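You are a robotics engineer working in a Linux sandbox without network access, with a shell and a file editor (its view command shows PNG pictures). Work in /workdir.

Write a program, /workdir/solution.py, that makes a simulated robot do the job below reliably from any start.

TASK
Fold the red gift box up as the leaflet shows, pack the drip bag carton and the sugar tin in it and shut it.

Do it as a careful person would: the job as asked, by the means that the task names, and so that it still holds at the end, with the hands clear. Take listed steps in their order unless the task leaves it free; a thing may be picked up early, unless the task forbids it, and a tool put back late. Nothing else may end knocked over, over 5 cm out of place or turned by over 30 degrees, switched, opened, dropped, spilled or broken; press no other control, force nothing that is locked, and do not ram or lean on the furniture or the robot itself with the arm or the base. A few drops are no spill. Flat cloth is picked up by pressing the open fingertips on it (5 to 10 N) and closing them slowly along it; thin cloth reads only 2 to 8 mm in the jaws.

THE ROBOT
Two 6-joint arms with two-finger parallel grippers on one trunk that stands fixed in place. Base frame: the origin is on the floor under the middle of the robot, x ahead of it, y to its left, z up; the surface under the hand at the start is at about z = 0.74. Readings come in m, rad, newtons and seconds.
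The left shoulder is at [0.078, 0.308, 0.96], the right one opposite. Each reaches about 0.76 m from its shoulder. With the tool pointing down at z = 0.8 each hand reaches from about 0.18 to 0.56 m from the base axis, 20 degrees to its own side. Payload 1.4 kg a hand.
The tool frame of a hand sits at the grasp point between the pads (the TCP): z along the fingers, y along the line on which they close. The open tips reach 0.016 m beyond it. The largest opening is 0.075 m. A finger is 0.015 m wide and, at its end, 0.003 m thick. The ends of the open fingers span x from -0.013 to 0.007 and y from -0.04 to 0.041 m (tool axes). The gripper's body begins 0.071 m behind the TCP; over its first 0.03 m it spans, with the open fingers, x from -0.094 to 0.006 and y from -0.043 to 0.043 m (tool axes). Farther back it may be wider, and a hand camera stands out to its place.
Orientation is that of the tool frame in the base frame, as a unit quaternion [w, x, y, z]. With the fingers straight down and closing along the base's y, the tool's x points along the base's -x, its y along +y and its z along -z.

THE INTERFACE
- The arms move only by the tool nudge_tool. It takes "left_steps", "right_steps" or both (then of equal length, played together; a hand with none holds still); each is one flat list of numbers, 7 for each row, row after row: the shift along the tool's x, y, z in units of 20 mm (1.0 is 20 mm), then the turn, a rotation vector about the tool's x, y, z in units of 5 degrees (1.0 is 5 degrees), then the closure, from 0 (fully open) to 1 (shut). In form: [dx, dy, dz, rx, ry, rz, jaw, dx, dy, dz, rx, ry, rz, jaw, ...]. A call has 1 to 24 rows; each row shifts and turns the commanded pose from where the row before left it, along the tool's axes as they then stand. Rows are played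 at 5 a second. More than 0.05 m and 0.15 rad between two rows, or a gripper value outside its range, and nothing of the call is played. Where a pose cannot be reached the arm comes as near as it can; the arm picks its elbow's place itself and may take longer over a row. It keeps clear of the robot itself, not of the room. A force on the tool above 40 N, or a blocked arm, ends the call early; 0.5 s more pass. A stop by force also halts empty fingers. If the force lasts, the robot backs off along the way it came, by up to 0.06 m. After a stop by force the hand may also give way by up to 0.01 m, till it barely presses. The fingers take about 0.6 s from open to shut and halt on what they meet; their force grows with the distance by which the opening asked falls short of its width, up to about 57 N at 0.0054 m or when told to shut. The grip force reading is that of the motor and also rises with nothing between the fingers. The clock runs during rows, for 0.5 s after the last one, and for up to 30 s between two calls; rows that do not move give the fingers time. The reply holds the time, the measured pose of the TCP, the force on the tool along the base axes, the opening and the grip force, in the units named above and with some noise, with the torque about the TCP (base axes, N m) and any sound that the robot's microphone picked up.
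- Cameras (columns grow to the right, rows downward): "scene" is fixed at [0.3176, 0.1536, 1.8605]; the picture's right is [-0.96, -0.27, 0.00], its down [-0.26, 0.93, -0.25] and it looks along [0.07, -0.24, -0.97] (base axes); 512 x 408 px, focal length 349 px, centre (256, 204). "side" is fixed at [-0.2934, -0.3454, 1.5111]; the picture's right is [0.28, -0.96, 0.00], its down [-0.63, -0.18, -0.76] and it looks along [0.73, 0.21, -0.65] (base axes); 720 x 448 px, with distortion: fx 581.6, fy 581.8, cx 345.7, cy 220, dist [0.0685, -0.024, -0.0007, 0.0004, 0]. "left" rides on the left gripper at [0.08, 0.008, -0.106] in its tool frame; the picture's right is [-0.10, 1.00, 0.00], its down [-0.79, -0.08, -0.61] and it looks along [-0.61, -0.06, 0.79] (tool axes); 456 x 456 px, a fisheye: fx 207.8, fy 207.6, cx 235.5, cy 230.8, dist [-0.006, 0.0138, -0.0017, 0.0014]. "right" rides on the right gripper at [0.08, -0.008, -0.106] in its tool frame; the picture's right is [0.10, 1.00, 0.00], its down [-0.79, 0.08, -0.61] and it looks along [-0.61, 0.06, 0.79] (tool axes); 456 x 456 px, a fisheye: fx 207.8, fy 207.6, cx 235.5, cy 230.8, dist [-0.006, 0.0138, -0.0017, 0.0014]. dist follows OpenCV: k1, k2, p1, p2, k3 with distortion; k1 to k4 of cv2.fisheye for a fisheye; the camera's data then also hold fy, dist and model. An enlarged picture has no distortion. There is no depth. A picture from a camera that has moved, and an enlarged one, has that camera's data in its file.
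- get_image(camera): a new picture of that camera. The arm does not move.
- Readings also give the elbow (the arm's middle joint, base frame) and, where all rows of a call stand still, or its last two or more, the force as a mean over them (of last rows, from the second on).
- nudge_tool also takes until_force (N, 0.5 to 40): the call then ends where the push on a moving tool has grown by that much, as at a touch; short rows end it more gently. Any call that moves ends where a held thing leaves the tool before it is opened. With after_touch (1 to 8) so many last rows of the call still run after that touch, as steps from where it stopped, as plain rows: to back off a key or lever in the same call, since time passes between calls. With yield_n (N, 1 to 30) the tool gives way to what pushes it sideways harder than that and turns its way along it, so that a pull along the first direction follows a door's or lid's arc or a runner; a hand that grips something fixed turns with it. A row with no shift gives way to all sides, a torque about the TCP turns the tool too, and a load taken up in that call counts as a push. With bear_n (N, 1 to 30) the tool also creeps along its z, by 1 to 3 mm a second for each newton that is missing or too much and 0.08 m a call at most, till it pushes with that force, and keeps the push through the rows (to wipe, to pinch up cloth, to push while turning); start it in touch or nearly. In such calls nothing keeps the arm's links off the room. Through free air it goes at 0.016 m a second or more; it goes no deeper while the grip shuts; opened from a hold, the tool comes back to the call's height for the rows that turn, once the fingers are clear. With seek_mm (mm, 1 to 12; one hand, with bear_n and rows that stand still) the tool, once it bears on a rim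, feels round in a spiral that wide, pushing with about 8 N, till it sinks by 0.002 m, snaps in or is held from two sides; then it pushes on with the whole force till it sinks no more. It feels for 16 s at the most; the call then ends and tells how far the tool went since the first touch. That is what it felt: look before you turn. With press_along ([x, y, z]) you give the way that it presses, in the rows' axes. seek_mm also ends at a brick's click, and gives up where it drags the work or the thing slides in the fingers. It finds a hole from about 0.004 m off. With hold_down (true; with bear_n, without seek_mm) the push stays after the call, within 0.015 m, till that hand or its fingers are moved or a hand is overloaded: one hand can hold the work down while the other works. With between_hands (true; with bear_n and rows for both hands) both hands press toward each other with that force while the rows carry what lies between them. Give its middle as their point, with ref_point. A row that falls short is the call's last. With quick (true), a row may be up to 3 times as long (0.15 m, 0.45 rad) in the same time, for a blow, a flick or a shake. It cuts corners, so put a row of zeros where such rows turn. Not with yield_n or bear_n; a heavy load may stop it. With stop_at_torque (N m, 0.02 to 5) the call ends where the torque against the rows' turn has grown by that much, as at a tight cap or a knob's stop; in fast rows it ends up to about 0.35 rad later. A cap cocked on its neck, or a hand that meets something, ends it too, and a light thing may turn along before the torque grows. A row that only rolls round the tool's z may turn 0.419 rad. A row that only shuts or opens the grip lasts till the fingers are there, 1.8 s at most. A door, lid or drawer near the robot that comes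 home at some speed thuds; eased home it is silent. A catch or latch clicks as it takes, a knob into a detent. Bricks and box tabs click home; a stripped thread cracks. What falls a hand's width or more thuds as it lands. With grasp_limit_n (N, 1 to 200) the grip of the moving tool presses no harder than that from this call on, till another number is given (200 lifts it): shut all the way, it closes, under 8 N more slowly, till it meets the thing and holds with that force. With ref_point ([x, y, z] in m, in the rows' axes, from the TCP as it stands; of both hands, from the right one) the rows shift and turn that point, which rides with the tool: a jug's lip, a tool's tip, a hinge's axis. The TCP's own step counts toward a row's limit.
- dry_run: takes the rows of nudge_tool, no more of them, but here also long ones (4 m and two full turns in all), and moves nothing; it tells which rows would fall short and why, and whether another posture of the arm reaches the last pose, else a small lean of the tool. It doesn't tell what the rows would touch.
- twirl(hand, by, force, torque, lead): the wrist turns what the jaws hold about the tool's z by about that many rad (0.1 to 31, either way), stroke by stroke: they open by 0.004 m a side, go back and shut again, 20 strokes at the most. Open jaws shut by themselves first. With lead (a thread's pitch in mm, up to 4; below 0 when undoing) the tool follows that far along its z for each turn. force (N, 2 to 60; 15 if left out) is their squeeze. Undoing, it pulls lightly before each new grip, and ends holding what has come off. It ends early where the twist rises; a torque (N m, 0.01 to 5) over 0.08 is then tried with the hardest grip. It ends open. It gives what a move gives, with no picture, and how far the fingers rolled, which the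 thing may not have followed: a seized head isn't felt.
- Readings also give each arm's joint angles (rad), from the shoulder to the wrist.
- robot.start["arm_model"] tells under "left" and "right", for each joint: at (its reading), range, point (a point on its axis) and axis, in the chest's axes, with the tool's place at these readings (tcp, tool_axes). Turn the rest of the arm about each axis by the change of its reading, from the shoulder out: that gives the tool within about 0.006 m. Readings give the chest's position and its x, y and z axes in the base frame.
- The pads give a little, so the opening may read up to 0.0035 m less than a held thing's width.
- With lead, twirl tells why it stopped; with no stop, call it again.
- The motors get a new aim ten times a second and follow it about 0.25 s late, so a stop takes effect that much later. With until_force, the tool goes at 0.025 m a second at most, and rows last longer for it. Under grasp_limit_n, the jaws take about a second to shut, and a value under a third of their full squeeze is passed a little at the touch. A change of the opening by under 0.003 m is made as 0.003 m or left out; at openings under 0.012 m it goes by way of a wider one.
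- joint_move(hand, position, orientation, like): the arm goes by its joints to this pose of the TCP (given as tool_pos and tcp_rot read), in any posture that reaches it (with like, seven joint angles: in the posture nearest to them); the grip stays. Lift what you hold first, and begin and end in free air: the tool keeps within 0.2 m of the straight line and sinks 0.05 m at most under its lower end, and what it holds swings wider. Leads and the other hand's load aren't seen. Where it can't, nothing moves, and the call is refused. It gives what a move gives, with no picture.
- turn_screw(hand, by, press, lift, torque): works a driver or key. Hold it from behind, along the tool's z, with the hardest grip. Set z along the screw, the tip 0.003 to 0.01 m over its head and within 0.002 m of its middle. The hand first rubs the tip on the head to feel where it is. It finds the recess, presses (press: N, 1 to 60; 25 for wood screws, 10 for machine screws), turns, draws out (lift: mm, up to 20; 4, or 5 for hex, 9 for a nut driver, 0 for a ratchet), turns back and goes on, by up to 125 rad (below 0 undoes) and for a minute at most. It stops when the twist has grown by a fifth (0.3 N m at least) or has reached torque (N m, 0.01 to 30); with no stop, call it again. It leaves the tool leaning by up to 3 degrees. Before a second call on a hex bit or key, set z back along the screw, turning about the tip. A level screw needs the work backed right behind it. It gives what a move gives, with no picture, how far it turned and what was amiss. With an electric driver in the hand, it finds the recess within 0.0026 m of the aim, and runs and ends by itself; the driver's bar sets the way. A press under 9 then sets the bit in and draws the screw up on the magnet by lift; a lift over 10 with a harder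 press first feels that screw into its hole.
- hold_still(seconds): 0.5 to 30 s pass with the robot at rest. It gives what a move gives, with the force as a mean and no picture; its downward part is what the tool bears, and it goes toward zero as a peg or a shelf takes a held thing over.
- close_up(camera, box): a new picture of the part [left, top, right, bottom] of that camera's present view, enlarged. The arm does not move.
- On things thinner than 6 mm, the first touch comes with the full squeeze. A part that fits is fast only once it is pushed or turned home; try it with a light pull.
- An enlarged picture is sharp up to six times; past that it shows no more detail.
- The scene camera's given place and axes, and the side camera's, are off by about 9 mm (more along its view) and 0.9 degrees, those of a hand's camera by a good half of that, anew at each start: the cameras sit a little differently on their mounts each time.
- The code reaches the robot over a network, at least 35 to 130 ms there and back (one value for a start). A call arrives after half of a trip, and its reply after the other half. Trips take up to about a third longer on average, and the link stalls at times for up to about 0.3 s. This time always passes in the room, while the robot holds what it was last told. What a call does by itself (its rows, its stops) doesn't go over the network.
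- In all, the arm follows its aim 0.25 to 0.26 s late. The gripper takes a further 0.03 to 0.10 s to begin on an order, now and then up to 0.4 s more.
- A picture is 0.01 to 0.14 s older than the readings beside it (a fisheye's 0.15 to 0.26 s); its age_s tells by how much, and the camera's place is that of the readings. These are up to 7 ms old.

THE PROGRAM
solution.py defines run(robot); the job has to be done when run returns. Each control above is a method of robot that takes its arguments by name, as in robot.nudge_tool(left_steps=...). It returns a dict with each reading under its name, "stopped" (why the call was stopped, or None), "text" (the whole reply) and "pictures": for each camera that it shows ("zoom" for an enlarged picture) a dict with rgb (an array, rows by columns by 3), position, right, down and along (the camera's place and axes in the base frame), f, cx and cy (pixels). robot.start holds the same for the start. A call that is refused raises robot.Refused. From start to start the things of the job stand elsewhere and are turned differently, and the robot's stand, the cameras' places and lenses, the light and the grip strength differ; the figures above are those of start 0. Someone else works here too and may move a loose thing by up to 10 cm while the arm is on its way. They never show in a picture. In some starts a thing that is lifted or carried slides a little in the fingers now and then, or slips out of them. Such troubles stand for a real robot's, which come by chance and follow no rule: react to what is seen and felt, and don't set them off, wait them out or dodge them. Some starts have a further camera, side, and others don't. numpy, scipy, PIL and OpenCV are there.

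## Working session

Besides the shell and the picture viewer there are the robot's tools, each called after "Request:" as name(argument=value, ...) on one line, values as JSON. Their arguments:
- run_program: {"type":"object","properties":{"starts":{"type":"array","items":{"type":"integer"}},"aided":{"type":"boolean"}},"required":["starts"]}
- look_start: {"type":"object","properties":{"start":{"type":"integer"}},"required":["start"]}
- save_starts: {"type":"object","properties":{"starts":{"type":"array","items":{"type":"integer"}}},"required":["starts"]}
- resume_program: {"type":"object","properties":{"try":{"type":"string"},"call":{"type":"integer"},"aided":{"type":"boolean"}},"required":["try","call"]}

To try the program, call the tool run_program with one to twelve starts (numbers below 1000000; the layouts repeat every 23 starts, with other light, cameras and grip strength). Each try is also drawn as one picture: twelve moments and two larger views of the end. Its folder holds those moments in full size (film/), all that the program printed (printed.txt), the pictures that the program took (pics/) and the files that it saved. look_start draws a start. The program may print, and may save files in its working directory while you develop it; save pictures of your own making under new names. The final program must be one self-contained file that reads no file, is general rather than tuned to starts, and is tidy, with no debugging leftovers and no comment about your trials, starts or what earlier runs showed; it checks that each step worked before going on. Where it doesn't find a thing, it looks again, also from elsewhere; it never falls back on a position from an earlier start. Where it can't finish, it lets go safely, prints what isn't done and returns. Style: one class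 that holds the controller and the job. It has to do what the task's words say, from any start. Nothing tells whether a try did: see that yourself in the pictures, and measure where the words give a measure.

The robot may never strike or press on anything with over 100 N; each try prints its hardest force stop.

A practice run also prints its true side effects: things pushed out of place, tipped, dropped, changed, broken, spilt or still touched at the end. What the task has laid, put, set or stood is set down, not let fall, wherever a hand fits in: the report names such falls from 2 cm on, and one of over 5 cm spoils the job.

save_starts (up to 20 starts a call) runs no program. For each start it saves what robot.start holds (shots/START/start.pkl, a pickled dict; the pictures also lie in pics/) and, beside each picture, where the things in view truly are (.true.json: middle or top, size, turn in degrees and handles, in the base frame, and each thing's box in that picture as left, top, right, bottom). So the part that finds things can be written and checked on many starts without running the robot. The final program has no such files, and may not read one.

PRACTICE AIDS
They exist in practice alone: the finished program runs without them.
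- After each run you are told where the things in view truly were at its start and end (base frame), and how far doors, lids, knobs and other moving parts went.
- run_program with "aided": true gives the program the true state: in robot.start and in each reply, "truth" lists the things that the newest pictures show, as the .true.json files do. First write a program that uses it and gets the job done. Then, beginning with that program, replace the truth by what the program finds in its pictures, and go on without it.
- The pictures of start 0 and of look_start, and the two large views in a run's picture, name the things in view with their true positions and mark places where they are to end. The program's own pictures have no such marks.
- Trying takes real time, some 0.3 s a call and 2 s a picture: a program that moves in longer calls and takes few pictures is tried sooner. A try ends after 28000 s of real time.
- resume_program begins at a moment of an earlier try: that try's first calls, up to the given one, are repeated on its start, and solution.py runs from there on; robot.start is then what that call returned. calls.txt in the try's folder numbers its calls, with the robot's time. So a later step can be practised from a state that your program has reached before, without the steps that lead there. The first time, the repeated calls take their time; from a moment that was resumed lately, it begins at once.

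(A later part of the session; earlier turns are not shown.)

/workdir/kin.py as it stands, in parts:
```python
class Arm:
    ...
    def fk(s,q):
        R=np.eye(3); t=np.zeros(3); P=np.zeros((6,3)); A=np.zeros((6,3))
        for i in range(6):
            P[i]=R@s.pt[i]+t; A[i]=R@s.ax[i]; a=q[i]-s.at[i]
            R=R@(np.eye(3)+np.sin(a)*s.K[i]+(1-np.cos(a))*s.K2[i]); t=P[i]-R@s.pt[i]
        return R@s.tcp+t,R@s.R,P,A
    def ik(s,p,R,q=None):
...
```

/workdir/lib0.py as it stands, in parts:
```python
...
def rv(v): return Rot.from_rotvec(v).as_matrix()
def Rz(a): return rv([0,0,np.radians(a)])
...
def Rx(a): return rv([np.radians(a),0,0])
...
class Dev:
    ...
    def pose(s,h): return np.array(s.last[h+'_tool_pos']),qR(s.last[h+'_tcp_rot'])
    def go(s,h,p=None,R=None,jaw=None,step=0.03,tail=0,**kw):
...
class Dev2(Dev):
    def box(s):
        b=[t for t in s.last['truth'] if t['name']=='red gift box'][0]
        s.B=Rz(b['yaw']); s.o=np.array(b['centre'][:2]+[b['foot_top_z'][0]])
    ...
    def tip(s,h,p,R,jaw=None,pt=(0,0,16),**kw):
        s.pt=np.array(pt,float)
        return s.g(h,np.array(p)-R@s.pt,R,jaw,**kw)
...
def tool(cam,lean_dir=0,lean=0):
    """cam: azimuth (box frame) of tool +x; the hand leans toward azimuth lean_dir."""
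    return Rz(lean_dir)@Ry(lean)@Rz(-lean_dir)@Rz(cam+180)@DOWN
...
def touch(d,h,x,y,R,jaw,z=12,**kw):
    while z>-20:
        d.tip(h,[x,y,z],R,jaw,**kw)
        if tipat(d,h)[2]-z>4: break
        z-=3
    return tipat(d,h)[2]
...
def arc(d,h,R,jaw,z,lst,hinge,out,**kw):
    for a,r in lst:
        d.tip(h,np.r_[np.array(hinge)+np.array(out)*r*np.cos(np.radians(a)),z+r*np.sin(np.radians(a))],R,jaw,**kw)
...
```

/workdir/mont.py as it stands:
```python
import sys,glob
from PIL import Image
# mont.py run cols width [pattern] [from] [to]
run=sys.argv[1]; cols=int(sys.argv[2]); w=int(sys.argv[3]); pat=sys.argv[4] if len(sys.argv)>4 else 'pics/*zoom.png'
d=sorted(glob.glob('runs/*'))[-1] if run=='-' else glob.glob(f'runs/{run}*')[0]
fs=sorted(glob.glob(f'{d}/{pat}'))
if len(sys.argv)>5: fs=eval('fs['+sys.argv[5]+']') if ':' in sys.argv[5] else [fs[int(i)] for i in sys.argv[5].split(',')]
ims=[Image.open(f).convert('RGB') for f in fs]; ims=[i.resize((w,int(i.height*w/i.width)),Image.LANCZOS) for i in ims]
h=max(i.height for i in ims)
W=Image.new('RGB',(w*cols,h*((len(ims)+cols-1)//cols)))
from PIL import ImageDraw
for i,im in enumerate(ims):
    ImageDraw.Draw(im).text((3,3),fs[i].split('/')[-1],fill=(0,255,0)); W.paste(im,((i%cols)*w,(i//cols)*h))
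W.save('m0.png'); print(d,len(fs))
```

```bash
cd /workdir; ./L; python3 mont.py - 3 450 'pics/*right.png'
```

```text
/workdir/runs/009_start9 True ['.link', 'solution.py', 'printed.txt', 'pics']
l 3.0 cmd [0. 40. 60.] at [-0.9 41.5 62.1] F [-2. -2. 1.] 0.0381 B0,0,1 y-80 t0 
l 4.0 cmd [0. 40. 12.] at [1. 41.3 16.4] F [-1. -0. -0.] 0.0381 B0,0,2 y-80 t0 
l 4.7 cmd [0. 40. 8.4] at [1.1 41.4 15.5] F [-1. -1. 2.] 0.0378 B0,0,2 y-80 t0 
l 7.1 cmd [-0. -5. 8.4] at [6.8 7.7 16.9] F [1. 2. 1.] 0.0381 B4,-15,1 y-79 t0 
l 7.9 cmd [0. 0. 36.4] at [-1.7 -1.5 33.3] F [-0. -1. -1.] 0.0381 B4,-16,1 y-79 t0 
l 9.1 cmd [-65. 5. 36.4] at [-65.1 3.8 34.] F [1. 0. -0.] 0.0451 B0,0,1 y-79 t0 
l 10.1 cmd [-65. 5. 4.4] at [-62. 5.6 14.4] F [-3. -3. 10.] 0.0449 B1,2,1 y-79 t0 
r 13.7 cmd [40. -135. 60.] at [90.7 -134. 73.2] F [0. 1. -0.] 0.0 B1,2,1 y-79 t0 
r 14.9 cmd [40. -135. -25.] at [87.1 -134. 14.4] F [2. -0. 2.] 0.0 B1,2,1 y-79 t0 
r 15.7 cmd [40. -125. -12.] at [87.3 -134.8 14.1] F [1. -1. 0.] 0.0 B1,2,1 y-79 t0 
r 16.4 cmd [40. -104. -12.] at [91.6 -116.4 3.6] F [1. -2. 1.] 0.0 B1,2,1 y-79 t0 
r 17.3 cmd [40. -102. 2.] at [94.9 -109.5 13.5] F [-0. 1. -2.] 0.0 B1,2,1 y-79 t0 
r 18.1 cmd [40. -101.3 10.3] at [95.4 -104.8 19.8] F [-1. 1. -1.] 0.0 B1,2,1 y-79 t0 
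r 18.9 cmd [40. -97.2 17.7] at [96.2 -98.4 24.5] F [0. 0. -0.] 0.0 B1,2,1 y-79 t0 
r 19.7 cmd [40. -100. 2.] at [92.7 -106.2 14.5] F [0. 2. -1.] 0.0 B1,2,1 y-79 t0 
r 20.4 cmd [40. -93. 24.5] at [97.9 -91.3 28.4] F [-0. -0. -2.] 0.0 B1,2,1 y-79 t0 
r 21.2 cmd [40. -98.3 9.8] at [94.2 -100.2 19.9] F [-1. 2. -1.] 0.0 B1,2,1 y-79 t0 
r 22.0 cmd [40. -83.7 31.7] at [100. -79. 29.2] F [-0. -1. -2.] 0.0 B1,2,1 y-79 t0 
r 22.8 cmd [40. -94.6 12.9] at [94.9 -96.4 20.3] F [-0. 1. 1.] 0.0 B1,2,1 y-79 t0 
r 23.8 cmd [40. -74. 36.6] at [100.3 -67.2 32.1] F [2. -1. 0.] 0.0 B1,2,1 y-79 t0 
r 24.6 cmd [40. -88.6 22.] at [97.9 -87. 23.4] F [-1. 2. -1.] 0.0 B1,2,1 y-79 t0 
r 25.5 cmd [40. -64.4 40.6] at [102.5 -57.6 31.8] F [1. -2. -0.] 0.0 B1,2,1 y-79 t0 
r 26.6 cmd [40. -88.6 22.] at [98.3 -88.6 23.8] F [-1. 1. -1.] 0.0 B1,2,1 y-79 t0 
r 27.6 cmd [40. -54. 42.] at [104.6 -48.3 27.2] F [2. -3. 1.] 0.0 B1,2,1 y-79 t0 
r 28.6 cmd [40. -84.6 27.7] at [98.5 -80.3 28.1] F [-2. 1. -0.] 0.0 B1,2,1 y-79 t0 
r 39.1 cmd [40. -84.6 27.7] at [97.9 -80.7 28.] F [-0. 1. 0.] 0.0 B1,2,1 y-79 t0 
r 49.7 cmd [40. -84.6 27.7] at [97.9 -80.7 28.] F [-1. 1. -1.] 0.0 B1,2,1 y-79 t0 
r 50.5 cmd [40. -67.7 39.6] at [101.8 -61.1 32.6] F [-0. -1. -0.] 0.0 B1,2,1 y-79 t0 
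r 51.3 cmd [40. -54. 42.] at [105.3 -49.4 27.3] F [1. -2. 0.] 0.0 B1,2,1 y-79 t0 
r 71.8 cmd [40. -54. 42.] at [105.2 -49.4 27.5] F [0. -0. 1.] 0.0 B1,2,1 y-79 t0 
r 72.6 cmd [40. -67.7 39.6] at [100.9 -60.3 29.5] F [-1. 3. -1.] 0.0 B1,2,1 y-79 t0 
r 73.4 cmd [40. -84.6 27.7] at [98.2 -82.6 26.9] F [-0. 0. -0.] 0.0 B1,2,1 y-79 t0 
r 74.2 cmd [40. -64.4 40.6] at [101.7 -57.7 33.6] F [-1. 1. -2.] 0.0 B1,2,1 y-79 t0 
r 75.0 cmd [40. -43.6 40.6] at [106.2 -41.7 21.6] F [-1. 1. -1.] 0.0 B2,2,1 y-79 t0 
r 75.8 cmd [40. -64.4 40.6] at [101.7 -57.5 30.4] F [-0. 1. -2.] 0.0 B2,2,1 y-79 t0 
r 76.5 cmd [40. -79.7 32.6] at [99.3 -75.7 30.3] F [-0. 2. 0.] 0.0 B2,2,1 y-79 t0 
r 77.3 cmd [40. -54. 42.] at [104.4 -49.6 27.6] F [2. -2. 2.] 0.0 B2,2,1 y-79 t0 
r 78.1 cmd [40. -34. 36.6] at [107.4 -35.9 13.3] F [1. -3. 1.] 0.0 B2,2,1 y-79 t0 
r 78.9 cmd [40. -54. 42.] at [105.7 -48.5 25.6] F [-1. 2. -1.] 0.0 B2,2,1 y-79 t0 
r 79.7 cmd [40. -74. 36.6] at [101.3 -68.8 31.2] F [-0. 3. -1.] 0.0 B2,2,1 y-79 t0 
r 80.4 cmd [40. -47.1 41.4] at [107. -44.9 24.1] F [1. -3. 1.] 0.0 B2,2,1 y-79 t0 
r 81.2 cmd [40. -25.7 30.3] at [109.8 -32.7 4.5] F [1. -3. 4.] 0.0 B2,2,1 y-79 t0 
r 82.0 cmd [40. -47.1 41.4] at [105.8 -42.3 22.7] F [-1. 2. 0.] 0.0 B2,2,1 y-79 t0 
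r 82.8 cmd [40. -67.7 39.6] at [101.5 -60.2 30.5] F [-1. 1. -2.] 0.0 B2,2,1 y-79 t0 
r 103.4 cmd [40. -67.7 39.6] at [101.7 -60.2 30.3] F [-0. 2. -1.] 0.0 B2,2,1 y-79 t0 
r 124.0 cmd [40. -67.7 39.6] at [101.7 -60.2 30.3] F [-0. 1. -1.] 0.0 B3,3,1 y-79 t0 
r 144.6 cmd [40. -67.7 39.6] at [101.7 -60.2 30.3] F [-1. 1. -0.] 0.0 B3,3,1 y-79 t0 
runs/009_start9 3
```

```bash
cd /workdir; cat lib0.py kin.py > t.py; cat >> t.py <<'E'
print=builtins.print
d=pickle.load(open('shots/9/start.pkl','rb'))
A={h:Arm(d['arm_model'][h],np.array(d['chest position'])) for h in('left','right')}
np.set_printoptions(precision=3,suppress=True,linewidth=200)
B=Rz(-79); o=np.array([.364,.027,.74])
for R,ps in((Rx(25)@tool(0,0,10),([40,-135,60],[90.7,-134,73])),(Rx(50)@tool(0,0,10),([40,-54,42],[105,-49,27]))):
  for p in ps: print(A['right'].ik(o+B@p/1000-B@R[:,2]*.016,B@R))
c=pickle.load(open('shots/0/start.pkl','rb'))['pictures']['scene']
def back(c,u,v,z):
    r=c['along']+c['right']*(u-c['cx'])/c['f']+c['down']*(v-c['cy'])/c['f']; return c['position']+r*(z-c['position'][2])/r[2]
for u in((353,124),(430,143),(283,407)): print(back(c,*u,0.893))
E
python3 t.py; python3 mont.py - 3 450 'film/*.png' 1,3,11
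```

```text
(array([ 1.204,  0.2  ,  2.409,  0.141,  1.835, -0.65 ]), np.float64(1.7063442978852628e-07))
(array([ 1.087,  0.011,  2.56 ,  0.153,  1.788, -0.761]), np.float64(2.1878902863657594e-06))
(array([ 1.155,  0.495,  2.518, -0.607,  2.118, -0.905]), np.float64(2.341726501024276e-06))
(array([ 0.981,  0.523,  2.724, -0.908,  1.997, -1.046]), np.float64(1.26959643484587e-06))
[ 0.167 -0.404  0.893]
[-0.067 -0.405  0.893]
[0.179 0.401 0.893]
runs/009_start9 3
```

View /workdir/m0.png

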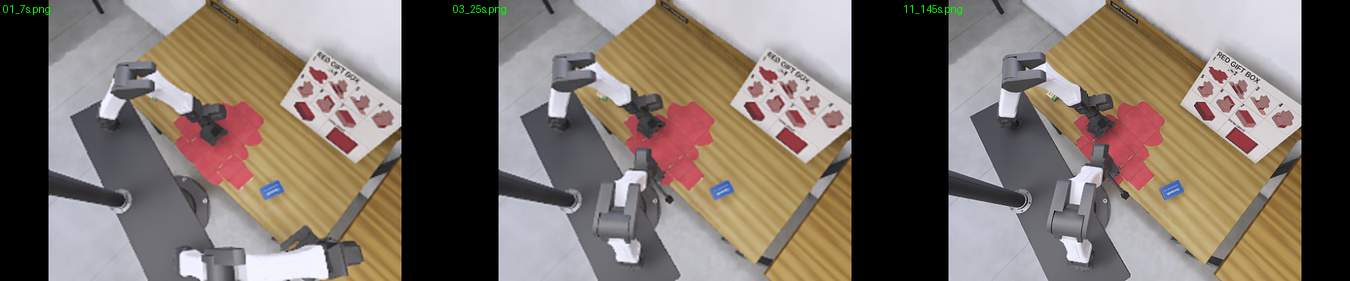

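```bash
cd /workdir; python3 -c "import matplotlib; print(matplotlib.__version__)"; python3 -c "import mujoco"
cat > body.py <<'E'
import numpy as np
from scipy.spatial import ConvexHull, cKDTree
def boxv(lo,hi): return np.array([[x,y,z] for x in(lo[0],hi[0]) for y in(lo[1],hi[1]) for z in(lo[2],hi[2])],float)
def cyl(a,b,r,n=10):
    a=np.array(a,float);b=np.array(b,float);d=(b-a)/np.linalg.norm(b-a);u=np.cross(d,[.3,.5,.81]);u/=np.linalg.norm(u);v=np.cross(d,u)
    t=np.arange(n)*2*np.pi/n;c=r*(np.outer(np.cos(t),u)+np.outer(np.sin(t),v));return np.r_[a+c,b+c]
# finger sections: z, xmin, xmax, thickness (mm)
FS=[(16,-6,6,2.5),(-12,-28,6,7),(-45,-56,6,19),(-58,-90,6,23),(-66,-92,6,23)]
def hand_parts(opening,side=1):
    P={}
    for s in(-1,1):
        for i in range(len(FS)-1):
            P[f'f{i}{s:+d}']=np.array([[x,s*(opening/2+y),z] for z,a,b,t in FS[i:i+2] for x in(a,b) for y in(0,t)],float)
    w=opening/2+22
    P['slide']=boxv((-92,-w,-72),(6,w,-66))
    P['plate']=boxv((-94,-43,-90),(6,43,-71))
    P['motor']=cyl((-44,0,-90),(-44,0,-200),30)
    P['bx']=boxv((-92,-15,-113),(-72,15,-90))
    P['stalk']=boxv((-15,-6+8*side,-129),(80,6+8*side,-118))
    P['cam']=boxv((74,-12+8*side,-131),(103,12+8*side,-101))
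    return P
def arm_parts(P,A):
    P=P*1000
    return {'upper':cyl(P[1],P[2],38),'fore':cyl(P[2]+0.25*(P[3]-P[2])+60*np.cross(P[3]-P[2],A[2])/252*.75,P[3],34),
            'j4':cyl(P[3]-36*A[3],P[3]+36*A[3],33),'j5':cyl(P[4]-5*np.sign(A[4]@(P[4]-P[5]))*A[4],P[4]+58*np.sign(A[4]@(P[4]-P[5]))*A[4],33)}
def surf(V,step=5):
    H=ConvexHull(V); out=[V]
    for t in H.simplices:
        a,b,c=V[t]; n=int(max(np.linalg.norm(a-b),np.linalg.norm(a-c),np.linalg.norm(b-c))/step)+1
        i,j=np.mgrid[:n+1,:n+1]; m=i+j<=n
        out.append(a+np.outer(i[m]/n,b-a)+np.outer(j[m]/n,c-a))
    X=np.vstack(out); _,k=np.unique(np.round(X/(step*.7)).astype(int),axis=0,return_index=True); return X[np.sort(k)]
_c={}
def hand_pts(opening,side):
    k=(round(opening),side)
    if k not in _c:
        P=hand_parts(k[0],side); S=[(n,surf(v,2.5 if n[0]=='f' else 5)) for n,v in P.items()]
        _c[k]=(np.vstack([s for n,s in S]),np.concatenate([[n]*len(s) for n,s in S]))
    return _c[k]
def all_pts(arm,q,opening,side):
    p,R,P,A=arm.fk(q); X,N=hand_pts(opening,side); X=[X@R.T+p*1000]; N=[N]
    for n,v in arm_parts(P,A).items():
        a,b=v[:10],v[10:]; s=np.vstack([a+(b-a)*t for t in np.linspace(0,1,12)]+[a.mean(0)[None],b.mean(0)[None]]); X.append(s); N.append([n]*len(s))
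    return np.vstack(X),np.concatenate(N)
def plate_dist(X,N):
    m=N!='upper'; d=np.linalg.norm(np.maximum(np.maximum([-60,-400,850]-X[m],X[m]-[170,400,893]),0),axis=1); i=d.argmin(); return d[i],N[m][i]
def pair_dist(a,b):
    d,j=cKDTree(a[0]).query(b[0][::3],distance_upper_bound=80); i=d.argmin()
    return (d[i],a[1][j[i]],b[1][::3][i]) if np.isfinite(d[i]) else (80,'','')
E
cat > fake.py <<'E'
import sys,json,glob,pickle,numpy as np,builtins
from body import *
exec(open('lib0.py').read()); exec(open('kin.py').read()); print=builtins.print
class Fake:
    Refused=Exception
    def __init__(s,n):
        s.start=pickle.load(open(f'shots/{n}/start.pkl','rb')); s.start['truth']=json.load(open(f'shots/{n}/pics/000_scene.true.json'))['things']
        s.z=s.start['truth'][0]['foot_top_z'][0]*1000
        s.A={h:Arm(s.start['arm_model'][h],np.array(s.start['chest position'])) for h in('left','right')}
        s.q={h:s.A[h].at for h in s.A}; s.c={h:s.A[h].fk(s.q[h])[:2] for h in s.A}; s.d=dict(s.start); s.n=0
    def nudge_tool(s,**k):
        s.n+=1; msg=[]
        for h in s.A:
            if h+'_steps' in k:
                p,R=s.c[h]; worst=0
                for r in np.reshape(k[h+'_steps'],(-1,7)):
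                    p=p+R@r[:3]*.02; R=R@rv(np.radians(r[3:6]*5)); s.q[h],e=s.A[h].ik(p,R,s.q[h]); worst=max(worst,e)
                s.c[h]=p,R; s.d[h+'_opening']=.075*(1-r[6])
                if worst>1e-3: msg.append(f'{h} IK {worst:.3f} {s.q[h].round(2)}')
                X,N=all_pts(s.A[h],s.q[h],s.d[h+'_opening']*1000,1 if h=='left' else -1)
                s.d[h+'_tool_pos']=p+[0,0,max(0,s.z-X[:,2].min())/1000]; s.d[h+'_tcp_rot']=Rot.from_matrix(R).as_quat()[[3,0,1,2]]
                if plate_dist(X,N)[0]<25: msg.append(f'{h} plate %.0f %s'%plate_dist(X,N))
                m=np.array([not n.startswith('f0') and not n.startswith('f1') for n in N])
                if X[m,2].min()-s.z<10: msg.append(f'{h} table {X[m,2].min()-s.z:.0f} {N[m][X[m,2].argmin()]}')
        d=pair_dist(*[all_pts(s.A[h],s.q[h],s.d[h+'_opening']*1000,1 if h=='left' else -1) for h in s.A])
        if d[0]<25: msg.append('hands %.0f %s %s'%d)
        if msg: print(s.n,*msg)
        return dict(s.d)
    def __getattr__(s,n):
        def f(**k): s.n+=1; return dict(s.d)
        return f
if __name__=='__main__':
    G={}; exec(open('solution.py').read(),G); G['print']=lambda *a:None; G['run'](Fake(int(sys.argv[1])))
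E
python3 fake.py 9 | head -5; echo ---
cat lib0.py > solution.py; cat >> solution.py <<'E'
def run(robot):
    d=Dev2(robot); d.box(); d.cams=robot.start['pictures']
    RL=tool(170,170,38)
    d.tip('left',[-20,20,60],RL,1)
    z=touch(d,'left',-20,20,RL,1,z=20); d.tip('left',[-20,20,z-18],RL,1)
    RR=Rx(15)@tool(0,0,30)
    d.tip('right',[-20,-122,60],RR,1,pt=(6,0,16))
    z=touch(d,'right',-20,-122,RR,1,pt=(6,0,16))
    for y in (-122,-116,-110,-104): d.tip('right',[-20,y,z+1],RR,1,pt=(6,0,16))
    robot.get_image(camera='right')
    A=lambda l: arc(d,'right',RR,1,z+3,l,(-20,-54),(0,-1),pt=(6,0,16))
    A([(a,50) for a in(8,16,24,32,40,50,60)]+[(60,75),(10,75)])
    robot.get_image(camera='right')
E
python3 fake.py 16
```

```text
13 right plate 0 plate
14 right plate 0 motor
15 right plate 0 motor right table 9 plate
16 right plate 0 motor right table 9 plate
18 right plate 0 motor
---Traceback (most recent call last):
  File "<string>", line 1, in <module>
    import matplotlib; print(matplotlib.__version__)
    ^^^^^^^^^^^^^^^^^
ModuleNotFoundError: No module named 'matplotlib'
```

Request:
run_program(starts=[16], aided=true)

```text
start 16: the program ran to its end; ended at 31 s after 33 calls; force stops 0; side effects: gift box is still touched; picture: runs/010_start16/film.png
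truly, at the start (base frame, m): red gift box middle [0.468, 0.072, 0.741], turned -87.0 degrees; drip bag carton middle [0.386, 0.417, 0.748], turned -130.0 degrees; red gift box inside top [0.472, 0.072, 0.742], turned -87.0 degrees; sugar tin middle [0.488, -0.264, 0.748], turned 111.0 degrees; red gift box left front ear middle [0.38, 0.18, 0.741], turned to -0.0 degrees (shut 90.0, open 0.0); red gift box left outer wall middle [0.461, 0.194, 0.741], turned to -0.0 degrees (shut 90.0, open 0.0); red gift box left wall top middle [0.459, 0.227, 0.741], turned to 0.0 degrees (shut 90.0, open 0.0); red gift box front wall middle [0.385, 0.067, 0.741], turned to 0.0 degrees (shut 90.0, open 0.0); red gift box left inner wall middle [0.458, 0.259, 0.741], turned to 0.0 degrees (shut 90.0, open 0.0); red gift box left back ear middle [0.544, 0.19, 0.741], turned to 0.0 degrees (shut 90.0, open 0.0); red gift box back wall middle [0.552, 0.076, 0.741], turned to -0.0 degrees (shut 90.0, open 0.0); red gift box right front ear middle [0.392, -0.047, 0.741], turned to -0.0 degrees (shut 90.0, open 0.0); red gift box right outer wall middle [0.475, -0.051, 0.741], turned to -0.0 degrees (shut 90.0, open 0.0); red gift box left lid wing middle [0.628, 0.184, 0.741], turned to 0.0 degrees (shut 90.0, open 0.0); red gift box right wall top middle [0.477, -0.084, 0.741], turned to 0.0 degrees (shut 90.0, open 0.0); red gift box lid middle [0.633, 0.081, 0.741], turned to -0.0 degrees (shut 90.0, open 0.0)
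truly, at the end (base frame, m): red gift box middle [0.47, 0.07, 0.741], turned -87.0 degrees; drip bag carton middle [0.386, 0.417, 0.748], turned -130.0 degrees; red gift box inside top [0.474, 0.07, 0.742], turned -87.0 degrees; sugar tin middle [0.488, -0.264, 0.748], turned 111.0 degrees; red gift box front wall middle [0.386, 0.065, 0.741], turned to 0.0 degrees (shut 90.0, open 0.0); red gift box back wall middle [0.553, 0.075, 0.741], turned to 0.0 degrees (shut 90.0, open 0.0); red gift box left outer wall middle [0.463, 0.193, 0.741], turned to 0.0 degrees (shut 90.0, open 0.0); red gift box left back ear middle [0.545, 0.188, 0.741], turned to 0.0 degrees (shut 90.0, open 0.0); red gift box left front ear middle [0.381, 0.179, 0.741], turned to 0.0 degrees (shut 90.0, open 0.0); red gift box left wall top middle [0.461, 0.226, 0.741], turned to -0.0 degrees (shut 90.0, open 0.0); red gift box lid middle [0.635, 0.079, 0.741], turned to -0.0 degrees (shut 90.0, open 0.0); red gift box right outer wall middle [0.477, -0.053, 0.741], turned to 0.0 degrees (shut 90.0, open 0.0); red gift box right front ear middle [0.394, -0.048, 0.741], turned to 0.0 degrees (shut 90.0, open 0.0); red gift box right back ear middle [0.558, -0.039, 0.741], turned to 0.0 degrees (shut 90.0, open 0.0); red gift box left inner wall middle [0.459, 0.258, 0.741], turned to -0.0 degrees (shut 90.0, open 0.0); red gift box left lid wing middle [0.629, 0.183, 0.741], turned to 0.0 degrees (shut 90.0, open 0.0)
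truly, parts that move: red gift box left front ear turns from 90 (shut) to 0 (open) degrees: -0 at the start, -0 to -0 on the way, 0 at the end; red gift box left outer wall turns from 90 (shut) to 0 (open) degrees: -0 at the start, -0 to -0 on the way, 0 at the end; red gift box left wall top turns from 90 (shut) to 0 (open) degrees: 0 at the start, 0 to 0 on the way, -0 at the end; red gift box front wall turns from 90 (shut) to 0 (open) degrees: 0 at the start, 0 to 0 on the way, 0 at the end; red gift box left inner wall turns from 90 (shut) to 0 (open) degrees: 0 at the start, 0 to 0 on the way, -0 at the end; red gift box left back ear turns from 90 (shut) to 0 (open) degrees: 0 at the start, 0 to 0 on the way, 0 at the end; red gift box back wall turns from 90 (shut) to 0 (open) degrees: -0 at the start, -0 to -0 on the way, 0 at the end; red gift box right front ear turns from 90 (shut) to 0 (open) degrees: -0 at the start, -0 to -0 on the way, 0 at the end
```

```bash
cd /workdir; ./L; tail -2 $(ls -d runs/* | tail -1)/calls.txt; python3 -c "import mujoco; print(mujoco.__version__)"
```

```text
l 3.4 cmd [-20. 20. 60.] at [-20.9 20.4 61.6] F [-1. -6. 1.] 0.0 B0,0,2 y-87 t0 
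l 4.3 cmd [-20. 20. 20.] at [-19.7 21.2 21.5] F [-1. 0. 0.] 0.0 B0,0,2 y-87 t0 
l 5.1 cmd [-20. 20. 17.] at [-19.6 21.9 19.2] F [-0. -0. 0.] 0.0 B0,0,2 y-87 t0 
l 5.9 cmd [-20. 20. 14.] at [-19.9 20.4 15.2] F [-0. -1. 1.] 0.0 B0,0,2 y-87 t0 
l 6.6 cmd [-20. 20. 11.] at [-19.4 21.1 12.6] F [0. 1. -0.] 0.0 B0,0,2 y-87 t0 
l 7.4 cmd [-20. 20. 8.] at [-19.6 21.2 10.] F [-0. -1. 1.] 0.0 B0,0,2 y-87 t0 
l 8.2 cmd [-20. 20. 5.] at [-19.1 21.5 7.7] F [-0. 0. -0.] 0.0 B0,0,2 y-87 t0 
l 8.9 cmd [-20. 20. 2.] at [-19.9 20.4 6.1] F [0. -1. 1.] 0.0 B0,0,2 y-87 t0 
l 9.7 cmd [-20. 20. -11.9] at [-18.1 21.7 5.4] F [-2. -2. 6.] 0.0 B1,1,2 y-87 t0 
r 14.1 cmd [-20. -122. 60.] at [-17.8 -122. 61.5] F [3. -1. 0.] 0.0 B2,1,2 y-87 t0 
r 15.0 cmd [-20. -122. 12.] at [-19.8 -120.7 14.8] F [0. -0. 2.] 0.0 B2,1,2 y-87 t0 
r 15.8 cmd [-20. -122. 9.] at [-20.2 -120.7 12.] F [-0. -0. 0.] 0.0 B2,1,2 y-87 t0 
r 16.6 cmd [-20. -122. 6.] at [-19.9 -120.9 8.5] F [1. -1. 1.] 0.0 B2,1,2 y-87 t0 
r 17.3 cmd [-20. -122. 3.] at [-20. -120.8 5.2] F [1. 0. 0.] 0.0 B2,1,2 y-87 t0 
r 18.1 cmd [-20. -122. 0.] at [-20.7 -120.3 3.2] F [0. 0. 1.] 0.0 B2,1,2 y-87 t0 
r 18.9 cmd [-20. -122. -3.] at [-21. -120.3 0.8] F [-0. 0. 0.] 0.0 B2,1,2 y-87 t0 
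r 19.6 cmd [-20. -122. -6.] at [-19.8 -121.1 -3.5] F [-0. -1. 2.] 0.0 B2,1,2 y-87 t0 
r 20.4 cmd [-20. -122. -9.] at [-19.7 -121.2 -3.7] F [1. -1. 3.] 0.0 B2,1,2 y-87 t0 
r 21.2 cmd [-20. -122. -2.7] at [-19.8 -121. -3.1] F [0. 0. 0.] 0.0 B2,1,2 y-87 t0 
r 21.9 cmd [-20. -116. -2.7] at [-20.8 -116.3 -0.5] F [2. -2. 1.] 0.0 B2,1,2 y-87 t0 
r 22.7 cmd [-20. -110. -2.7] at [-20.1 -109.9 -0.5] F [-0. -0. -0.] 0.0 B2,1,2 y-87 t0 
r 23.5 cmd [-20. -104. -2.7] at [-20.9 -104.9 0.2] F [1. -0. 1.] 0.0 B2,1,2 y-87 t0 
r 24.3 cmd [-20. -103.5 6.3] at [-18.3 -106.4 1.8] F [1. -1. -1.] 0.0 B2,1,2 y-87 t0 
r 25.1 cmd [-20. -102.1 13.1] at [-19.3 -104. 10.4] F [1. -2. -1.] 0.0 B2,1,2 y-87 t0 
r 25.8 cmd [-20. -99.7 19.6] at [-18.5 -101.1 15.8] F [0. -0. -1.] 0.0 B2,1,2 y-87 t0 
r 26.6 cmd [-20. -96.4 25.8] at [-19.2 -98.2 22.7] F [-0. -0. -1.] 0.0 B2,1,2 y-87 t0 
r 27.4 cmd [-20. -92.3 31.4] at [-18.5 -94.6 28.1] F [1. -1. -2.] 0.0 B2,1,2 y-87 t0 
r 28.1 cmd [-20. -86.1 37.6] at [-19.6 -88.7 34.4] F [0. 0. -0.] 0.0 B2,2,2 y-87 t0 
r 28.9 cmd [-20. -79. 42.6] at [-19.9 -80.4 41.3] F [-1. -1. -0.] 0.0 B2,2,2 y-87 t0 
r 29.7 cmd [-20. -91.5 64.3] at [-21.6 -90.7 65.] F [2. -1. -0.] 0.0 B2,2,2 y-87 t0 
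r 30.8 cmd [-20. -127.9 12.3] at [-21.2 -127.2 15.6] F [3. -1. 1.] 0.0 B2,2,2 y-87 t0 
32 30.8 s nudge_tool
33 30.9 s get_image
3.10.0
```

```bash
cd /workdir; cat >> lib0.py <<'E'
def save(d): pickle.dump({k:v for k,v in d.__dict__.items() if k not in('r','last')},open('state.pkl','wb'))
def load(d,run): d.__dict__.update(pickle.load(open(f'/workdir/runs/{run}/state.pkl','rb')))
E
cat lib0.py > solution.py; cat >> solution.py <<'E'
def run(robot):
    d=Dev2(robot); d.box(); d.o=np.array([.468,.072,.739]); d.cams=pickle.load(open('/workdir/shots/16/start.pkl','rb'))['pictures']
    RL=tool(170,170,38); RR=Rx(15)@tool(0,0,30)
    d.cmd['left']=(d.o+d.B@(np.array([-20,20,-11.9])-RL@[0,0,16])/1000,d.B@RL)
    d.cmd['right']=(d.o+d.B@(np.array([-20,-122,-9])-RR@[6,0,16])/1000,d.B@RR)
    d.tip('left',[-20,20,-28],RL,1)
    T=lambda *p,**k: d.tip('right',p,RR,1,pt=(6,0,16),**k)
    T(-20,-122,10); T(-32,-124,10); T(-32,-124,-10); T(-32,-104,-10,step=.003); T(-32,-104,-3,step=.001)
    z=-3
    A=lambda l: arc(d,'right',RR,1,z+3,l,(-32,-56),(0,-1),pt=(6,0,16))
    A([(a,48) for a in(8,16,24,32,40,50,60)]+[(60,75),(10,75)])
    robot.get_image(camera='right'); save(d)
E
```

```text
(no output)
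```

Request:
resume_program(try="010_start16", call=18, aided=true)

```text
start 16: the program ran to its end; ended at 35 s after 16 calls; force stops 0; side effects: gift box is still touched; picture: runs/011_start16/film.png
truly, at the start (base frame, m): red gift box middle [0.468, 0.072, 0.741], turned -87.0 degrees; drip bag carton middle [0.386, 0.417, 0.748], turned -130.0 degrees; red gift box inside top [0.472, 0.072, 0.742], turned -87.0 degrees; sugar tin middle [0.488, -0.264, 0.748], turned 111.0 degrees; red gift box left front ear middle [0.38, 0.18, 0.741], turned to -0.0 degrees (shut 90.0, open 0.0); red gift box left outer wall middle [0.461, 0.194, 0.741], turned to -0.0 degrees (shut 90.0, open 0.0); red gift box left wall top middle [0.459, 0.227, 0.741], turned to 0.0 degrees (shut 90.0, open 0.0); red gift box front wall middle [0.385, 0.067, 0.741], turned to 0.0 degrees (shut 90.0, open 0.0); red gift box left inner wall middle [0.458, 0.259, 0.741], turned to 0.0 degrees (shut 90.0, open 0.0); red gift box left back ear middle [0.544, 0.19, 0.741], turned to 0.0 degrees (shut 90.0, open 0.0); red gift box back wall middle [0.552, 0.076, 0.741], turned to -0.0 degrees (shut 90.0, open 0.0); red gift box right front ear middle [0.392, -0.047, 0.741], turned to -0.0 degrees (shut 90.0, open 0.0); red gift box right outer wall middle [0.475, -0.051, 0.741], turned to -0.0 degrees (shut 90.0, open 0.0); red gift box left lid wing middle [0.628, 0.184, 0.741], turned to 0.0 degrees (shut 90.0, open 0.0); red gift box right wall top middle [0.477, -0.084, 0.741], turned to 0.0 degrees (shut 90.0, open 0.0); red gift box lid middle [0.633, 0.081, 0.741], turned to -0.0 degrees (shut 90.0, open 0.0)
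truly, at the end (base frame, m): red gift box middle [0.471, 0.069, 0.741], turned -87.0 degrees; drip bag carton middle [0.386, 0.417, 0.748], turned -130.0 degrees; red gift box inside top [0.475, 0.069, 0.742], turned -87.0 degrees; sugar tin middle [0.488, -0.264, 0.748], turned 111.0 degrees; red gift box back wall middle [0.555, 0.074, 0.741], turned to 0.0 degrees (shut 90.0, open 0.0); red gift box front wall middle [0.388, 0.064, 0.741], turned to 0.0 degrees (shut 90.0, open 0.0); red gift box left outer wall middle [0.464, 0.192, 0.741], turned to 0.0 degrees (shut 90.0, open 0.0); red gift box left front ear middle [0.382, 0.178, 0.741], turned to 0.0 degrees (shut 90.0, open 0.0); red gift box left back ear middle [0.546, 0.187, 0.741], turned to 0.0 degrees (shut 90.0, open 0.0); red gift box left wall top middle [0.462, 0.224, 0.741], turned to -0.0 degrees (shut 90.0, open 0.0); red gift box lid middle [0.636, 0.078, 0.741], turned to -0.0 degrees (shut 90.0, open 0.0); red gift box right outer wall middle [0.478, -0.054, 0.741], turned to 0.0 degrees (shut 90.0, open 0.0); red gift box right back ear middle [0.56, -0.04, 0.741], turned to 0.0 degrees (shut 90.0, open 0.0); red gift box left inner wall middle [0.46, 0.257, 0.741], turned to -0.0 degrees (shut 90.0, open 0.0); red gift box left lid wing middle [0.631, 0.182, 0.741], turned to 0.0 degrees (shut 90.0, open 0.0); red gift box right front ear middle [0.396, -0.049, 0.741], turned to 0.0 degrees (shut 90.0, open 0.0)
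truly, parts that move: red gift box left front ear turns from 90 (shut) to 0 (open) degrees: -0 at the start, -0 to -0 on the way, 0 at the end; red gift box left outer wall turns from 90 (shut) to 0 (open) degrees: -0 at the start, -0 to -0 on the way, 0 at the end; red gift box left wall top turns from 90 (shut) to 0 (open) degrees: 0 at the start, 0 to 0 on the way, -0 at the end; red gift box front wall turns from 90 (shut) to 0 (open) degrees: 0 at the start, 0 to 0 on the way, 0 at the end; red gift box left inner wall turns from 90 (shut) to 0 (open) degrees: 0 at the start, 0 to 0 on the way, -0 at the end; red gift box left back ear turns from 90 (shut) to 0 (open) degrees: 0 at the start, 0 to 0 on the way, 0 at the end; red gift box back wall turns from 90 (shut) to 0 (open) degrees: -0 at the start, -0 to -0 on the way, 0 at the end; red gift box right front ear turns from 90 (shut) to 0 (open) degrees: -0 at the start, -0 to -0 on the way, 0 at the end
```

```bash
cd /workdir; ./L; tail -1 $(ls -d runs/* | tail -1)/calls.txt
```

```text
l 21.2 cmd [-20. 20. -28.] at [-15.9 23.5 4.8] F [-4. -5. 12.] 0.0 B3,3,2 y-87 t0 
r 21.9 cmd [-20. -122. 10.] at [-17.1 -123.6 5.] F [-1. 0. -2.] 0.0 B3,3,2 y-87 t0 
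r 22.7 cmd [-32. -124. 10.] at [-33.8 -122.1 14.1] F [1. -1. 1.] 0.0 B3,3,2 y-87 t0 
r 23.5 cmd [-32. -124. -10.] at [-33.5 -123.4 -3.6] F [6. -3. 8.] 0.0 B3,3,2 y-87 t0 
r 25.4 cmd [-32. -104. -10.] at [-32.8 -117. -3.1] F [3. -4. 5.] 0.0 B3,3,2 y-87 t0 
r 27.6 cmd [-32. -104. -3.] at [-32.8 -107.7 -2.2] F [1. -0. -0.] 0.0 B3,3,2 y-87 t0 
r 28.4 cmd [-32. -103.5 6.7] at [-31. -107.9 2.1] F [-0. -0. -1.] 0.0 B3,3,2 y-87 t0 
r 29.1 cmd [-32. -102.1 13.2] at [-32.1 -105.3 10.3] F [-0. 0. -1.] 0.0 B3,3,2 y-87 t0 
r 29.9 cmd [-32. -99.9 19.5] at [-31.1 -103.2 16.] F [-0. -0. -0.] 0.0 B3,3,2 y-87 t0 
r 30.7 cmd [-32. -96.7 25.4] at [-32.1 -100.3 21.4] F [0. 1. -1.] 0.0 B3,3,2 y-87 t0 
r 31.4 cmd [-32. -92.8 30.9] at [-31.6 -95.3 27.5] F [-1. 1. -1.] 0.0 B3,3,2 y-87 t0 
r 32.2 cmd [-32. -86.9 36.8] at [-31.3 -89. 33.7] F [-0. 1. -1.] 0.0 B3,3,2 y-87 t0 
r 33.0 cmd [-32. -80. 41.6] at [-32.6 -81.3 40.9] F [2. -1. -0.] 0.0 B3,3,2 y-87 t0 
r 33.7 cmd [-32. -93.5 65.] at [-32.9 -92.5 65.4] F [-1. 2. -1.] 0.0 B3,3,2 y-87 t0 
r 34.9 cmd [-32. -129.9 13.] at [-33. -128.3 16.1] F [-1. -1. 2.] 0.0 B3,3,2 y-87 t0 
34 35.0 s get_image
```

```bash
cd /workdir; python3 -c "
from PIL import Image
import glob
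fs=sorted(glob.glob('runs/010*/pics/*right.png'))[1:2]+sorted(glob.glob('runs/011*/pics/*right.png'))[-1:]
W=Image.new('RGB',(1200,600))
for i,f in enumerate(fs): W.paste(Image.open(f).crop((130,110,330,310)).resize((600,600),Image.LANCZOS),(600*i,0))
W.save('m0.png')"
```

```text
(no output)
```

View /workdir/m0.png

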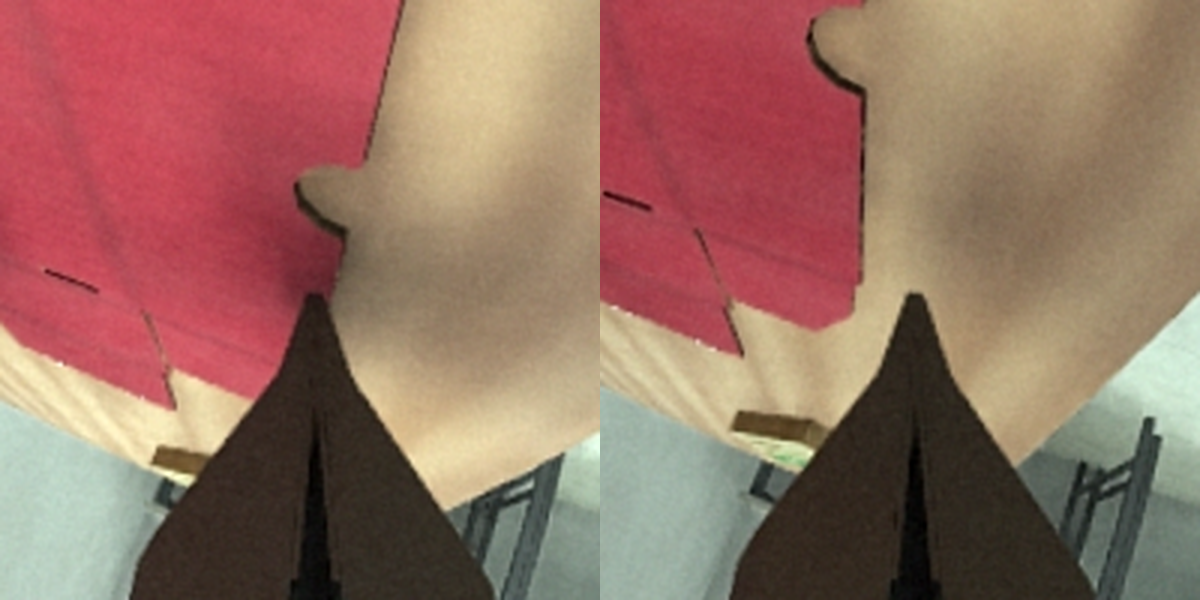

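```bash
cd /workdir; cat > lib1.py <<'E'
KP=np.array([80,80,80,10,10,10.])
class Dev3(Dev2):
    def setup(s,n):
        st=pickle.load(open(f'/workdir/shots/{n}/start.pkl','rb')); s.cams=st['pictures']
        global ARM
        ARM={h:Arm(st['arm_model'][h],np.array(st['chest position'])) for h in('left','right')}; s.rec=[]
    def q(s,h): return np.array(s.last[h+'_joint angles'])[[0,1,3,4,5,6]]
    def push(s,h,p,R,F=(0,0,0),jaw=None,pt=(0,0,16),**kw):
        s.pt=np.array(pt,float); P=s.o+s.B@np.array(p)/1000; R=s.B@R; a=ARM[h]
        q,e=a.ik(P-R@s.pt/1000,R,s.q(h)); _,_,Pj,A=a.fk(q)
        pc,Rc,_,_=a.fk(q+np.cross(A,P-Pj)@(s.B@F)/KP)
        s.go(h,pc,Rc,jaw,**kw)
        s.rec.append((h,s.cmd[h],s.q(h),s.last[h+'_wrist_force'],s.last[h+'_torque'],s.pose(h)))
E
cat lib0.py kin.py lib1.py > solution.py; cat >> solution.py <<'E'
def run(robot):
    d=Dev3(robot); load(d,'011_start16'); d.setup(16)
    RR=Rx(10)@tool(0,0,20)
    T=lambda p,F=(0,0,0),**k: d.push('right',p,RR,F,1,pt=(6,0,16),**k)
    T((-32,-116,10)); T((-32,-116,-3),(0,0,-8))
    for F in((0,0,-16),(8,0,-16),(-8,0,-16),(0,-8,-16),(0,8,-16),(0,0,-3)): T((-32,-116,-3),F)
    T((-32,-109,-3),(0,3,-3)); T((-32,-109,-3),(0,5,-3)); T((-32,-109,-3),(0,7,-3))
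    robot.get_image(camera='right')
    for a in(0,6,12,18,24,32,40,50,60):
        c,s_=np.cos(np.radians(a)),np.sin(np.radians(a))
        T((-32,-51-58*c,-3+58*s_),(0,6*c,-6*s_))
    T((-32,-51-75*c,-3+75*s_)); T((-32,-130,50)); T((-32,-130,10))
    robot.get_image(camera='right'); save(d)
E
```

```text
(no output)
```

Request:
resume_program(try="011_start16", call=34, aided=true)

```text
start 16: the program ran to its end; ended at 57 s after 25 calls; force stops 0; side effects: gift box is still touched; picture: runs/012_start16/film.png
truly, at the start (base frame, m): red gift box middle [0.468, 0.072, 0.741], turned -87.0 degrees; drip bag carton middle [0.386, 0.417, 0.748], turned -130.0 degrees; red gift box inside top [0.472, 0.072, 0.742], turned -87.0 degrees; sugar tin middle [0.488, -0.264, 0.748], turned 111.0 degrees; red gift box left front ear middle [0.38, 0.18, 0.741], turned to -0.0 degrees (shut 90.0, open 0.0); red gift box left outer wall middle [0.461, 0.194, 0.741], turned to -0.0 degrees (shut 90.0, open 0.0); red gift box left wall top middle [0.459, 0.227, 0.741], turned to 0.0 degrees (shut 90.0, open 0.0); red gift box front wall middle [0.385, 0.067, 0.741], turned to 0.0 degrees (shut 90.0, open 0.0); red gift box left inner wall middle [0.458, 0.259, 0.741], turned to 0.0 degrees (shut 90.0, open 0.0); red gift box left back ear middle [0.544, 0.19, 0.741], turned to 0.0 degrees (shut 90.0, open 0.0); red gift box back wall middle [0.552, 0.076, 0.741], turned to -0.0 degrees (shut 90.0, open 0.0); red gift box right front ear middle [0.392, -0.047, 0.741], turned to -0.0 degrees (shut 90.0, open 0.0); red gift box right outer wall middle [0.475, -0.051, 0.741], turned to -0.0 degrees (shut 90.0, open 0.0); red gift box left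 lid wing middle [0.628, 0.184, 0.741], turned to 0.0 degrees (shut 90.0, open 0.0); red gift box right wall top middle [0.477, -0.084, 0.741], turned to 0.0 degrees (shut 90.0, open 0.0); red gift box lid middle [0.633, 0.081, 0.741], turned to -0.0 degrees (shut 90.0, open 0.0)
truly, at the end (base frame, m): red gift box middle [0.473, 0.068, 0.741], turned -87.0 degrees; drip bag carton middle [0.386, 0.417, 0.748], turned -130.0 degrees; red gift box inside top [0.477, 0.068, 0.742], turned -87.0 degrees; sugar tin middle [0.488, -0.264, 0.748], turned 111.0 degrees; red gift box back wall middle [0.557, 0.072, 0.741], turned to 0.0 degrees (shut 90.0, open 0.0); red gift box front wall middle [0.39, 0.064, 0.741], turned to 0.0 degrees (shut 90.0, open 0.0); red gift box left front ear middle [0.386, 0.177, 0.741], turned to 0.0 degrees (shut 90.0, open 0.0); red gift box left outer wall middle [0.467, 0.191, 0.741], turned to 0.0 degrees (shut 90.0, open 0.0); red gift box left back ear middle [0.55, 0.185, 0.741], turned to 0.0 degrees (shut 90.0, open 0.0); red gift box left wall top middle [0.466, 0.223, 0.741], turned to -0.0 degrees (shut 90.0, open 0.0); red gift box lid middle [0.639, 0.076, 0.741], turned to -0.0 degrees (shut 90.0, open 0.0); red gift box right outer wall middle [0.48, -0.055, 0.741], turned to 0.0 degrees (shut 90.0, open 0.0); red gift box right back ear middle [0.561, -0.042, 0.741], turned to 0.0 degrees (shut 90.0, open 0.0); red gift box left inner wall middle [0.464, 0.256, 0.741], turned to -0.0 degrees (shut 90.0, open 0.0); red gift box left lid wing middle [0.634, 0.179, 0.741], turned to 0.0 degrees (shut 90.0, open 0.0); red gift box right front ear middle [0.397, -0.05, 0.741], turned to 0.0 degrees (shut 90.0, open 0.0)
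truly, parts that move: red gift box left front ear turns from 90 (shut) to 0 (open) degrees: -0 at the start, -0 to -0 on the way, 0 at the end; red gift box left outer wall turns from 90 (shut) to 0 (open) degrees: -0 at the start, -0 to -0 on the way, 0 at the end; red gift box left wall top turns from 90 (shut) to 0 (open) degrees: 0 at the start, 0 to 0 on the way, -0 at the end; red gift box front wall turns from 90 (shut) to 0 (open) degrees: 0 at the start, 0 to 0 on the way, 0 at the end; red gift box left inner wall turns from 90 (shut) to 0 (open) degrees: 0 at the start, 0 to 0 on the way, -0 at the end; red gift box left back ear turns from 90 (shut) to 0 (open) degrees: 0 at the start, 0 to 0 on the way, 0 at the end; red gift box back wall turns from 90 (shut) to 0 (open) degrees: -0 at the start, -0 to -0 on the way, 0 at the end; red gift box right front ear turns from 90 (shut) to 0 (open) degrees: -0 at the start, -0 to -0 on the way, 0 at the end
```

```bash
cd /workdir; ./L; tail -1 $(ls -d runs/* | tail -1)/calls.txt; cat lib0.py kin.py > t.py; cat >> t.py <<'E'
print=builtins.print
d=pickle.load(open('shots/16/start.pkl','rb'))
a=Arm(d['arm_model']['right'],np.array(d['chest position']))
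D=[];T=[]
for h,c,q,F,M,pm in pickle.load(open('runs/012_start16/state.pkl','rb'))['rec']:
    qc,_=a.ik(*c,q); qm,_=a.ik(*pm,q); p,R,P,A=a.fk(q); D.append(qc-qm); T.append(-(np.cross(A,p-P)@F+A@M))
D=np.array(D);T=np.array(T); k=(D*T).sum(0)/(D*D).sum(0); print(k,(T-D*k).std(0),T.std(0), (pm[0]-p)*1000)
E
python3 t.py
```

```text
r 36.0 cmd [-32. -116. 10.] at [-33. -117.4 11.8] F [4. -3. 1.] 0.0 B3,3,2 y-87 t0 
r 37.0 cmd [-5.9 -139. -33.6] at [-25.6 -123. -1.9] F [2. -3. 14.] 0.0 B3,3,2 y-87 t0 
r 38.0 cmd [21.8 -163.2 -59.7] at [-24.4 -123.6 -2.7] F [1. -2. 17.] 0.0 B3,3,2 y-87 t0 
r 39.1 cmd [87.9 -177.9 -64.1] at [-17.4 -123.1 -5.] F [-5. -1. 17.] 0.0 B3,3,2 y-87 t0 
r 40.7 cmd [-45.5 -152.6 -41.7] at [-29.1 -126.9 -1.9] F [12. -4. 18.] 0.0 B3,3,2 y-87 t0 
r 42.1 cmd [37.6 -221.7 -65.3] at [-21.7 -130.6 -4.9] F [1. 6. 20.] 0.0 B3,3,2 y-87 t0 
r 43.4 cmd [10.6 -104.1 -44.1] at [-24.4 -119.8 -2.3] F [2. -11. 18.] 0.0 B3,3,2 y-87 t0 
r 44.4 cmd [-22.4 -124.5 -15.] at [-26.7 -123. -1.1] F [5. -4. 5.] 0.0 B4,3,2 y-87 t0 
r 45.2 cmd [-25.9 -95.2 -6.8] at [-28.9 -103.4 1.3] F [4. -3. 2.] 0.0 B4,5,2 y-87 t0 
r 45.9 cmd [-27.7 -80.4 -0.5] at [-28.6 -80.4 3.8] F [3. -1. 1.] 0.0 B4,5,2 y-87 t0 
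r 46.7 cmd [-29. -65.8 6.4] at [-28.3 -67.6 6.2] F [1. -2. -1.] 0.0 B4,5,2 y-87 t0 
r 47.5 cmd [-37.1 -64.7 16.6] at [-33.9 -67. 10.8] F [1. -0. 0.] 0.0 B4,5,2 y-87 t0 
r 48.3 cmd [-35.1 -66.5 19.5] at [-32.7 -67.1 15.8] F [-0. 0. -0.] 0.0 B4,5,2 y-87 t0 
r 49.3 cmd [-33.1 -68. 22.1] at [-31.3 -69.5 18.9] F [3. -3. 1.] 0.0 B4,5,2 y-87 t0 
r 50.1 cmd [-31.1 -69.3 24.5] at [-28.6 -70.1 20.7] F [4. -3. 1.] 0.0 B4,5,2 y-87 t0 
r 51.0 cmd [-29.2 -70.4 26.5] at [-27.4 -71.2 23.7] F [3. -4. 0.] 0.0 B4,5,2 y-87 t0 
r 51.8 cmd [-26.7 -71.5 28.8] at [-25.1 -73.1 25.5] F [0. 1. -2.] 0.0 B4,5,2 y-87 t0 
r 52.5 cmd [-24.4 -72.2 30.5] at [-24.4 -73.2 29.] F [-1. 1. 0.] 0.0 B4,5,2 y-87 t0 
r 53.3 cmd [-21.8 -72.5 31.7] at [-21.9 -72.2 34.5] F [1. -1. 0.] 0.0 B4,5,2 y-87 t0 
r 54.1 cmd [-19.6 -72.3 32.] at [-20.2 -72. 34.1] F [0. 0. 0.] 0.0 B4,5,2 y-87 t0 
r 55.0 cmd [-32. -88.5 62.] at [-32.4 -87.5 61.4] F [-4. 4. 0.] 0.0 B4,5,2 y-87 t0 
r 56.0 cmd [-32. -130. 50.] at [-31.3 -130. 48.3] F [-2. 2. -1.] 0.0 B4,5,2 y-87 t0 
r 57.0 cmd [-32. -130. 10.] at [-32.9 -129.8 13.] F [-0. -0. 1.] 0.0 B4,5,2 y-87 t0 
59 57.0 s get_image
[82.22139675 74.60882466 77.20170795 11.03503564  9.64845624  9.05179031] [0.34209585 0.72877614 0.96228738 0.56086599 0.0983291  0.08281167] [1.10368257 3.35243314 2.1097196  0.91841903 0.41041993 0.1506716 ] [-0.04950459  0.16951115  0.27540485]
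```

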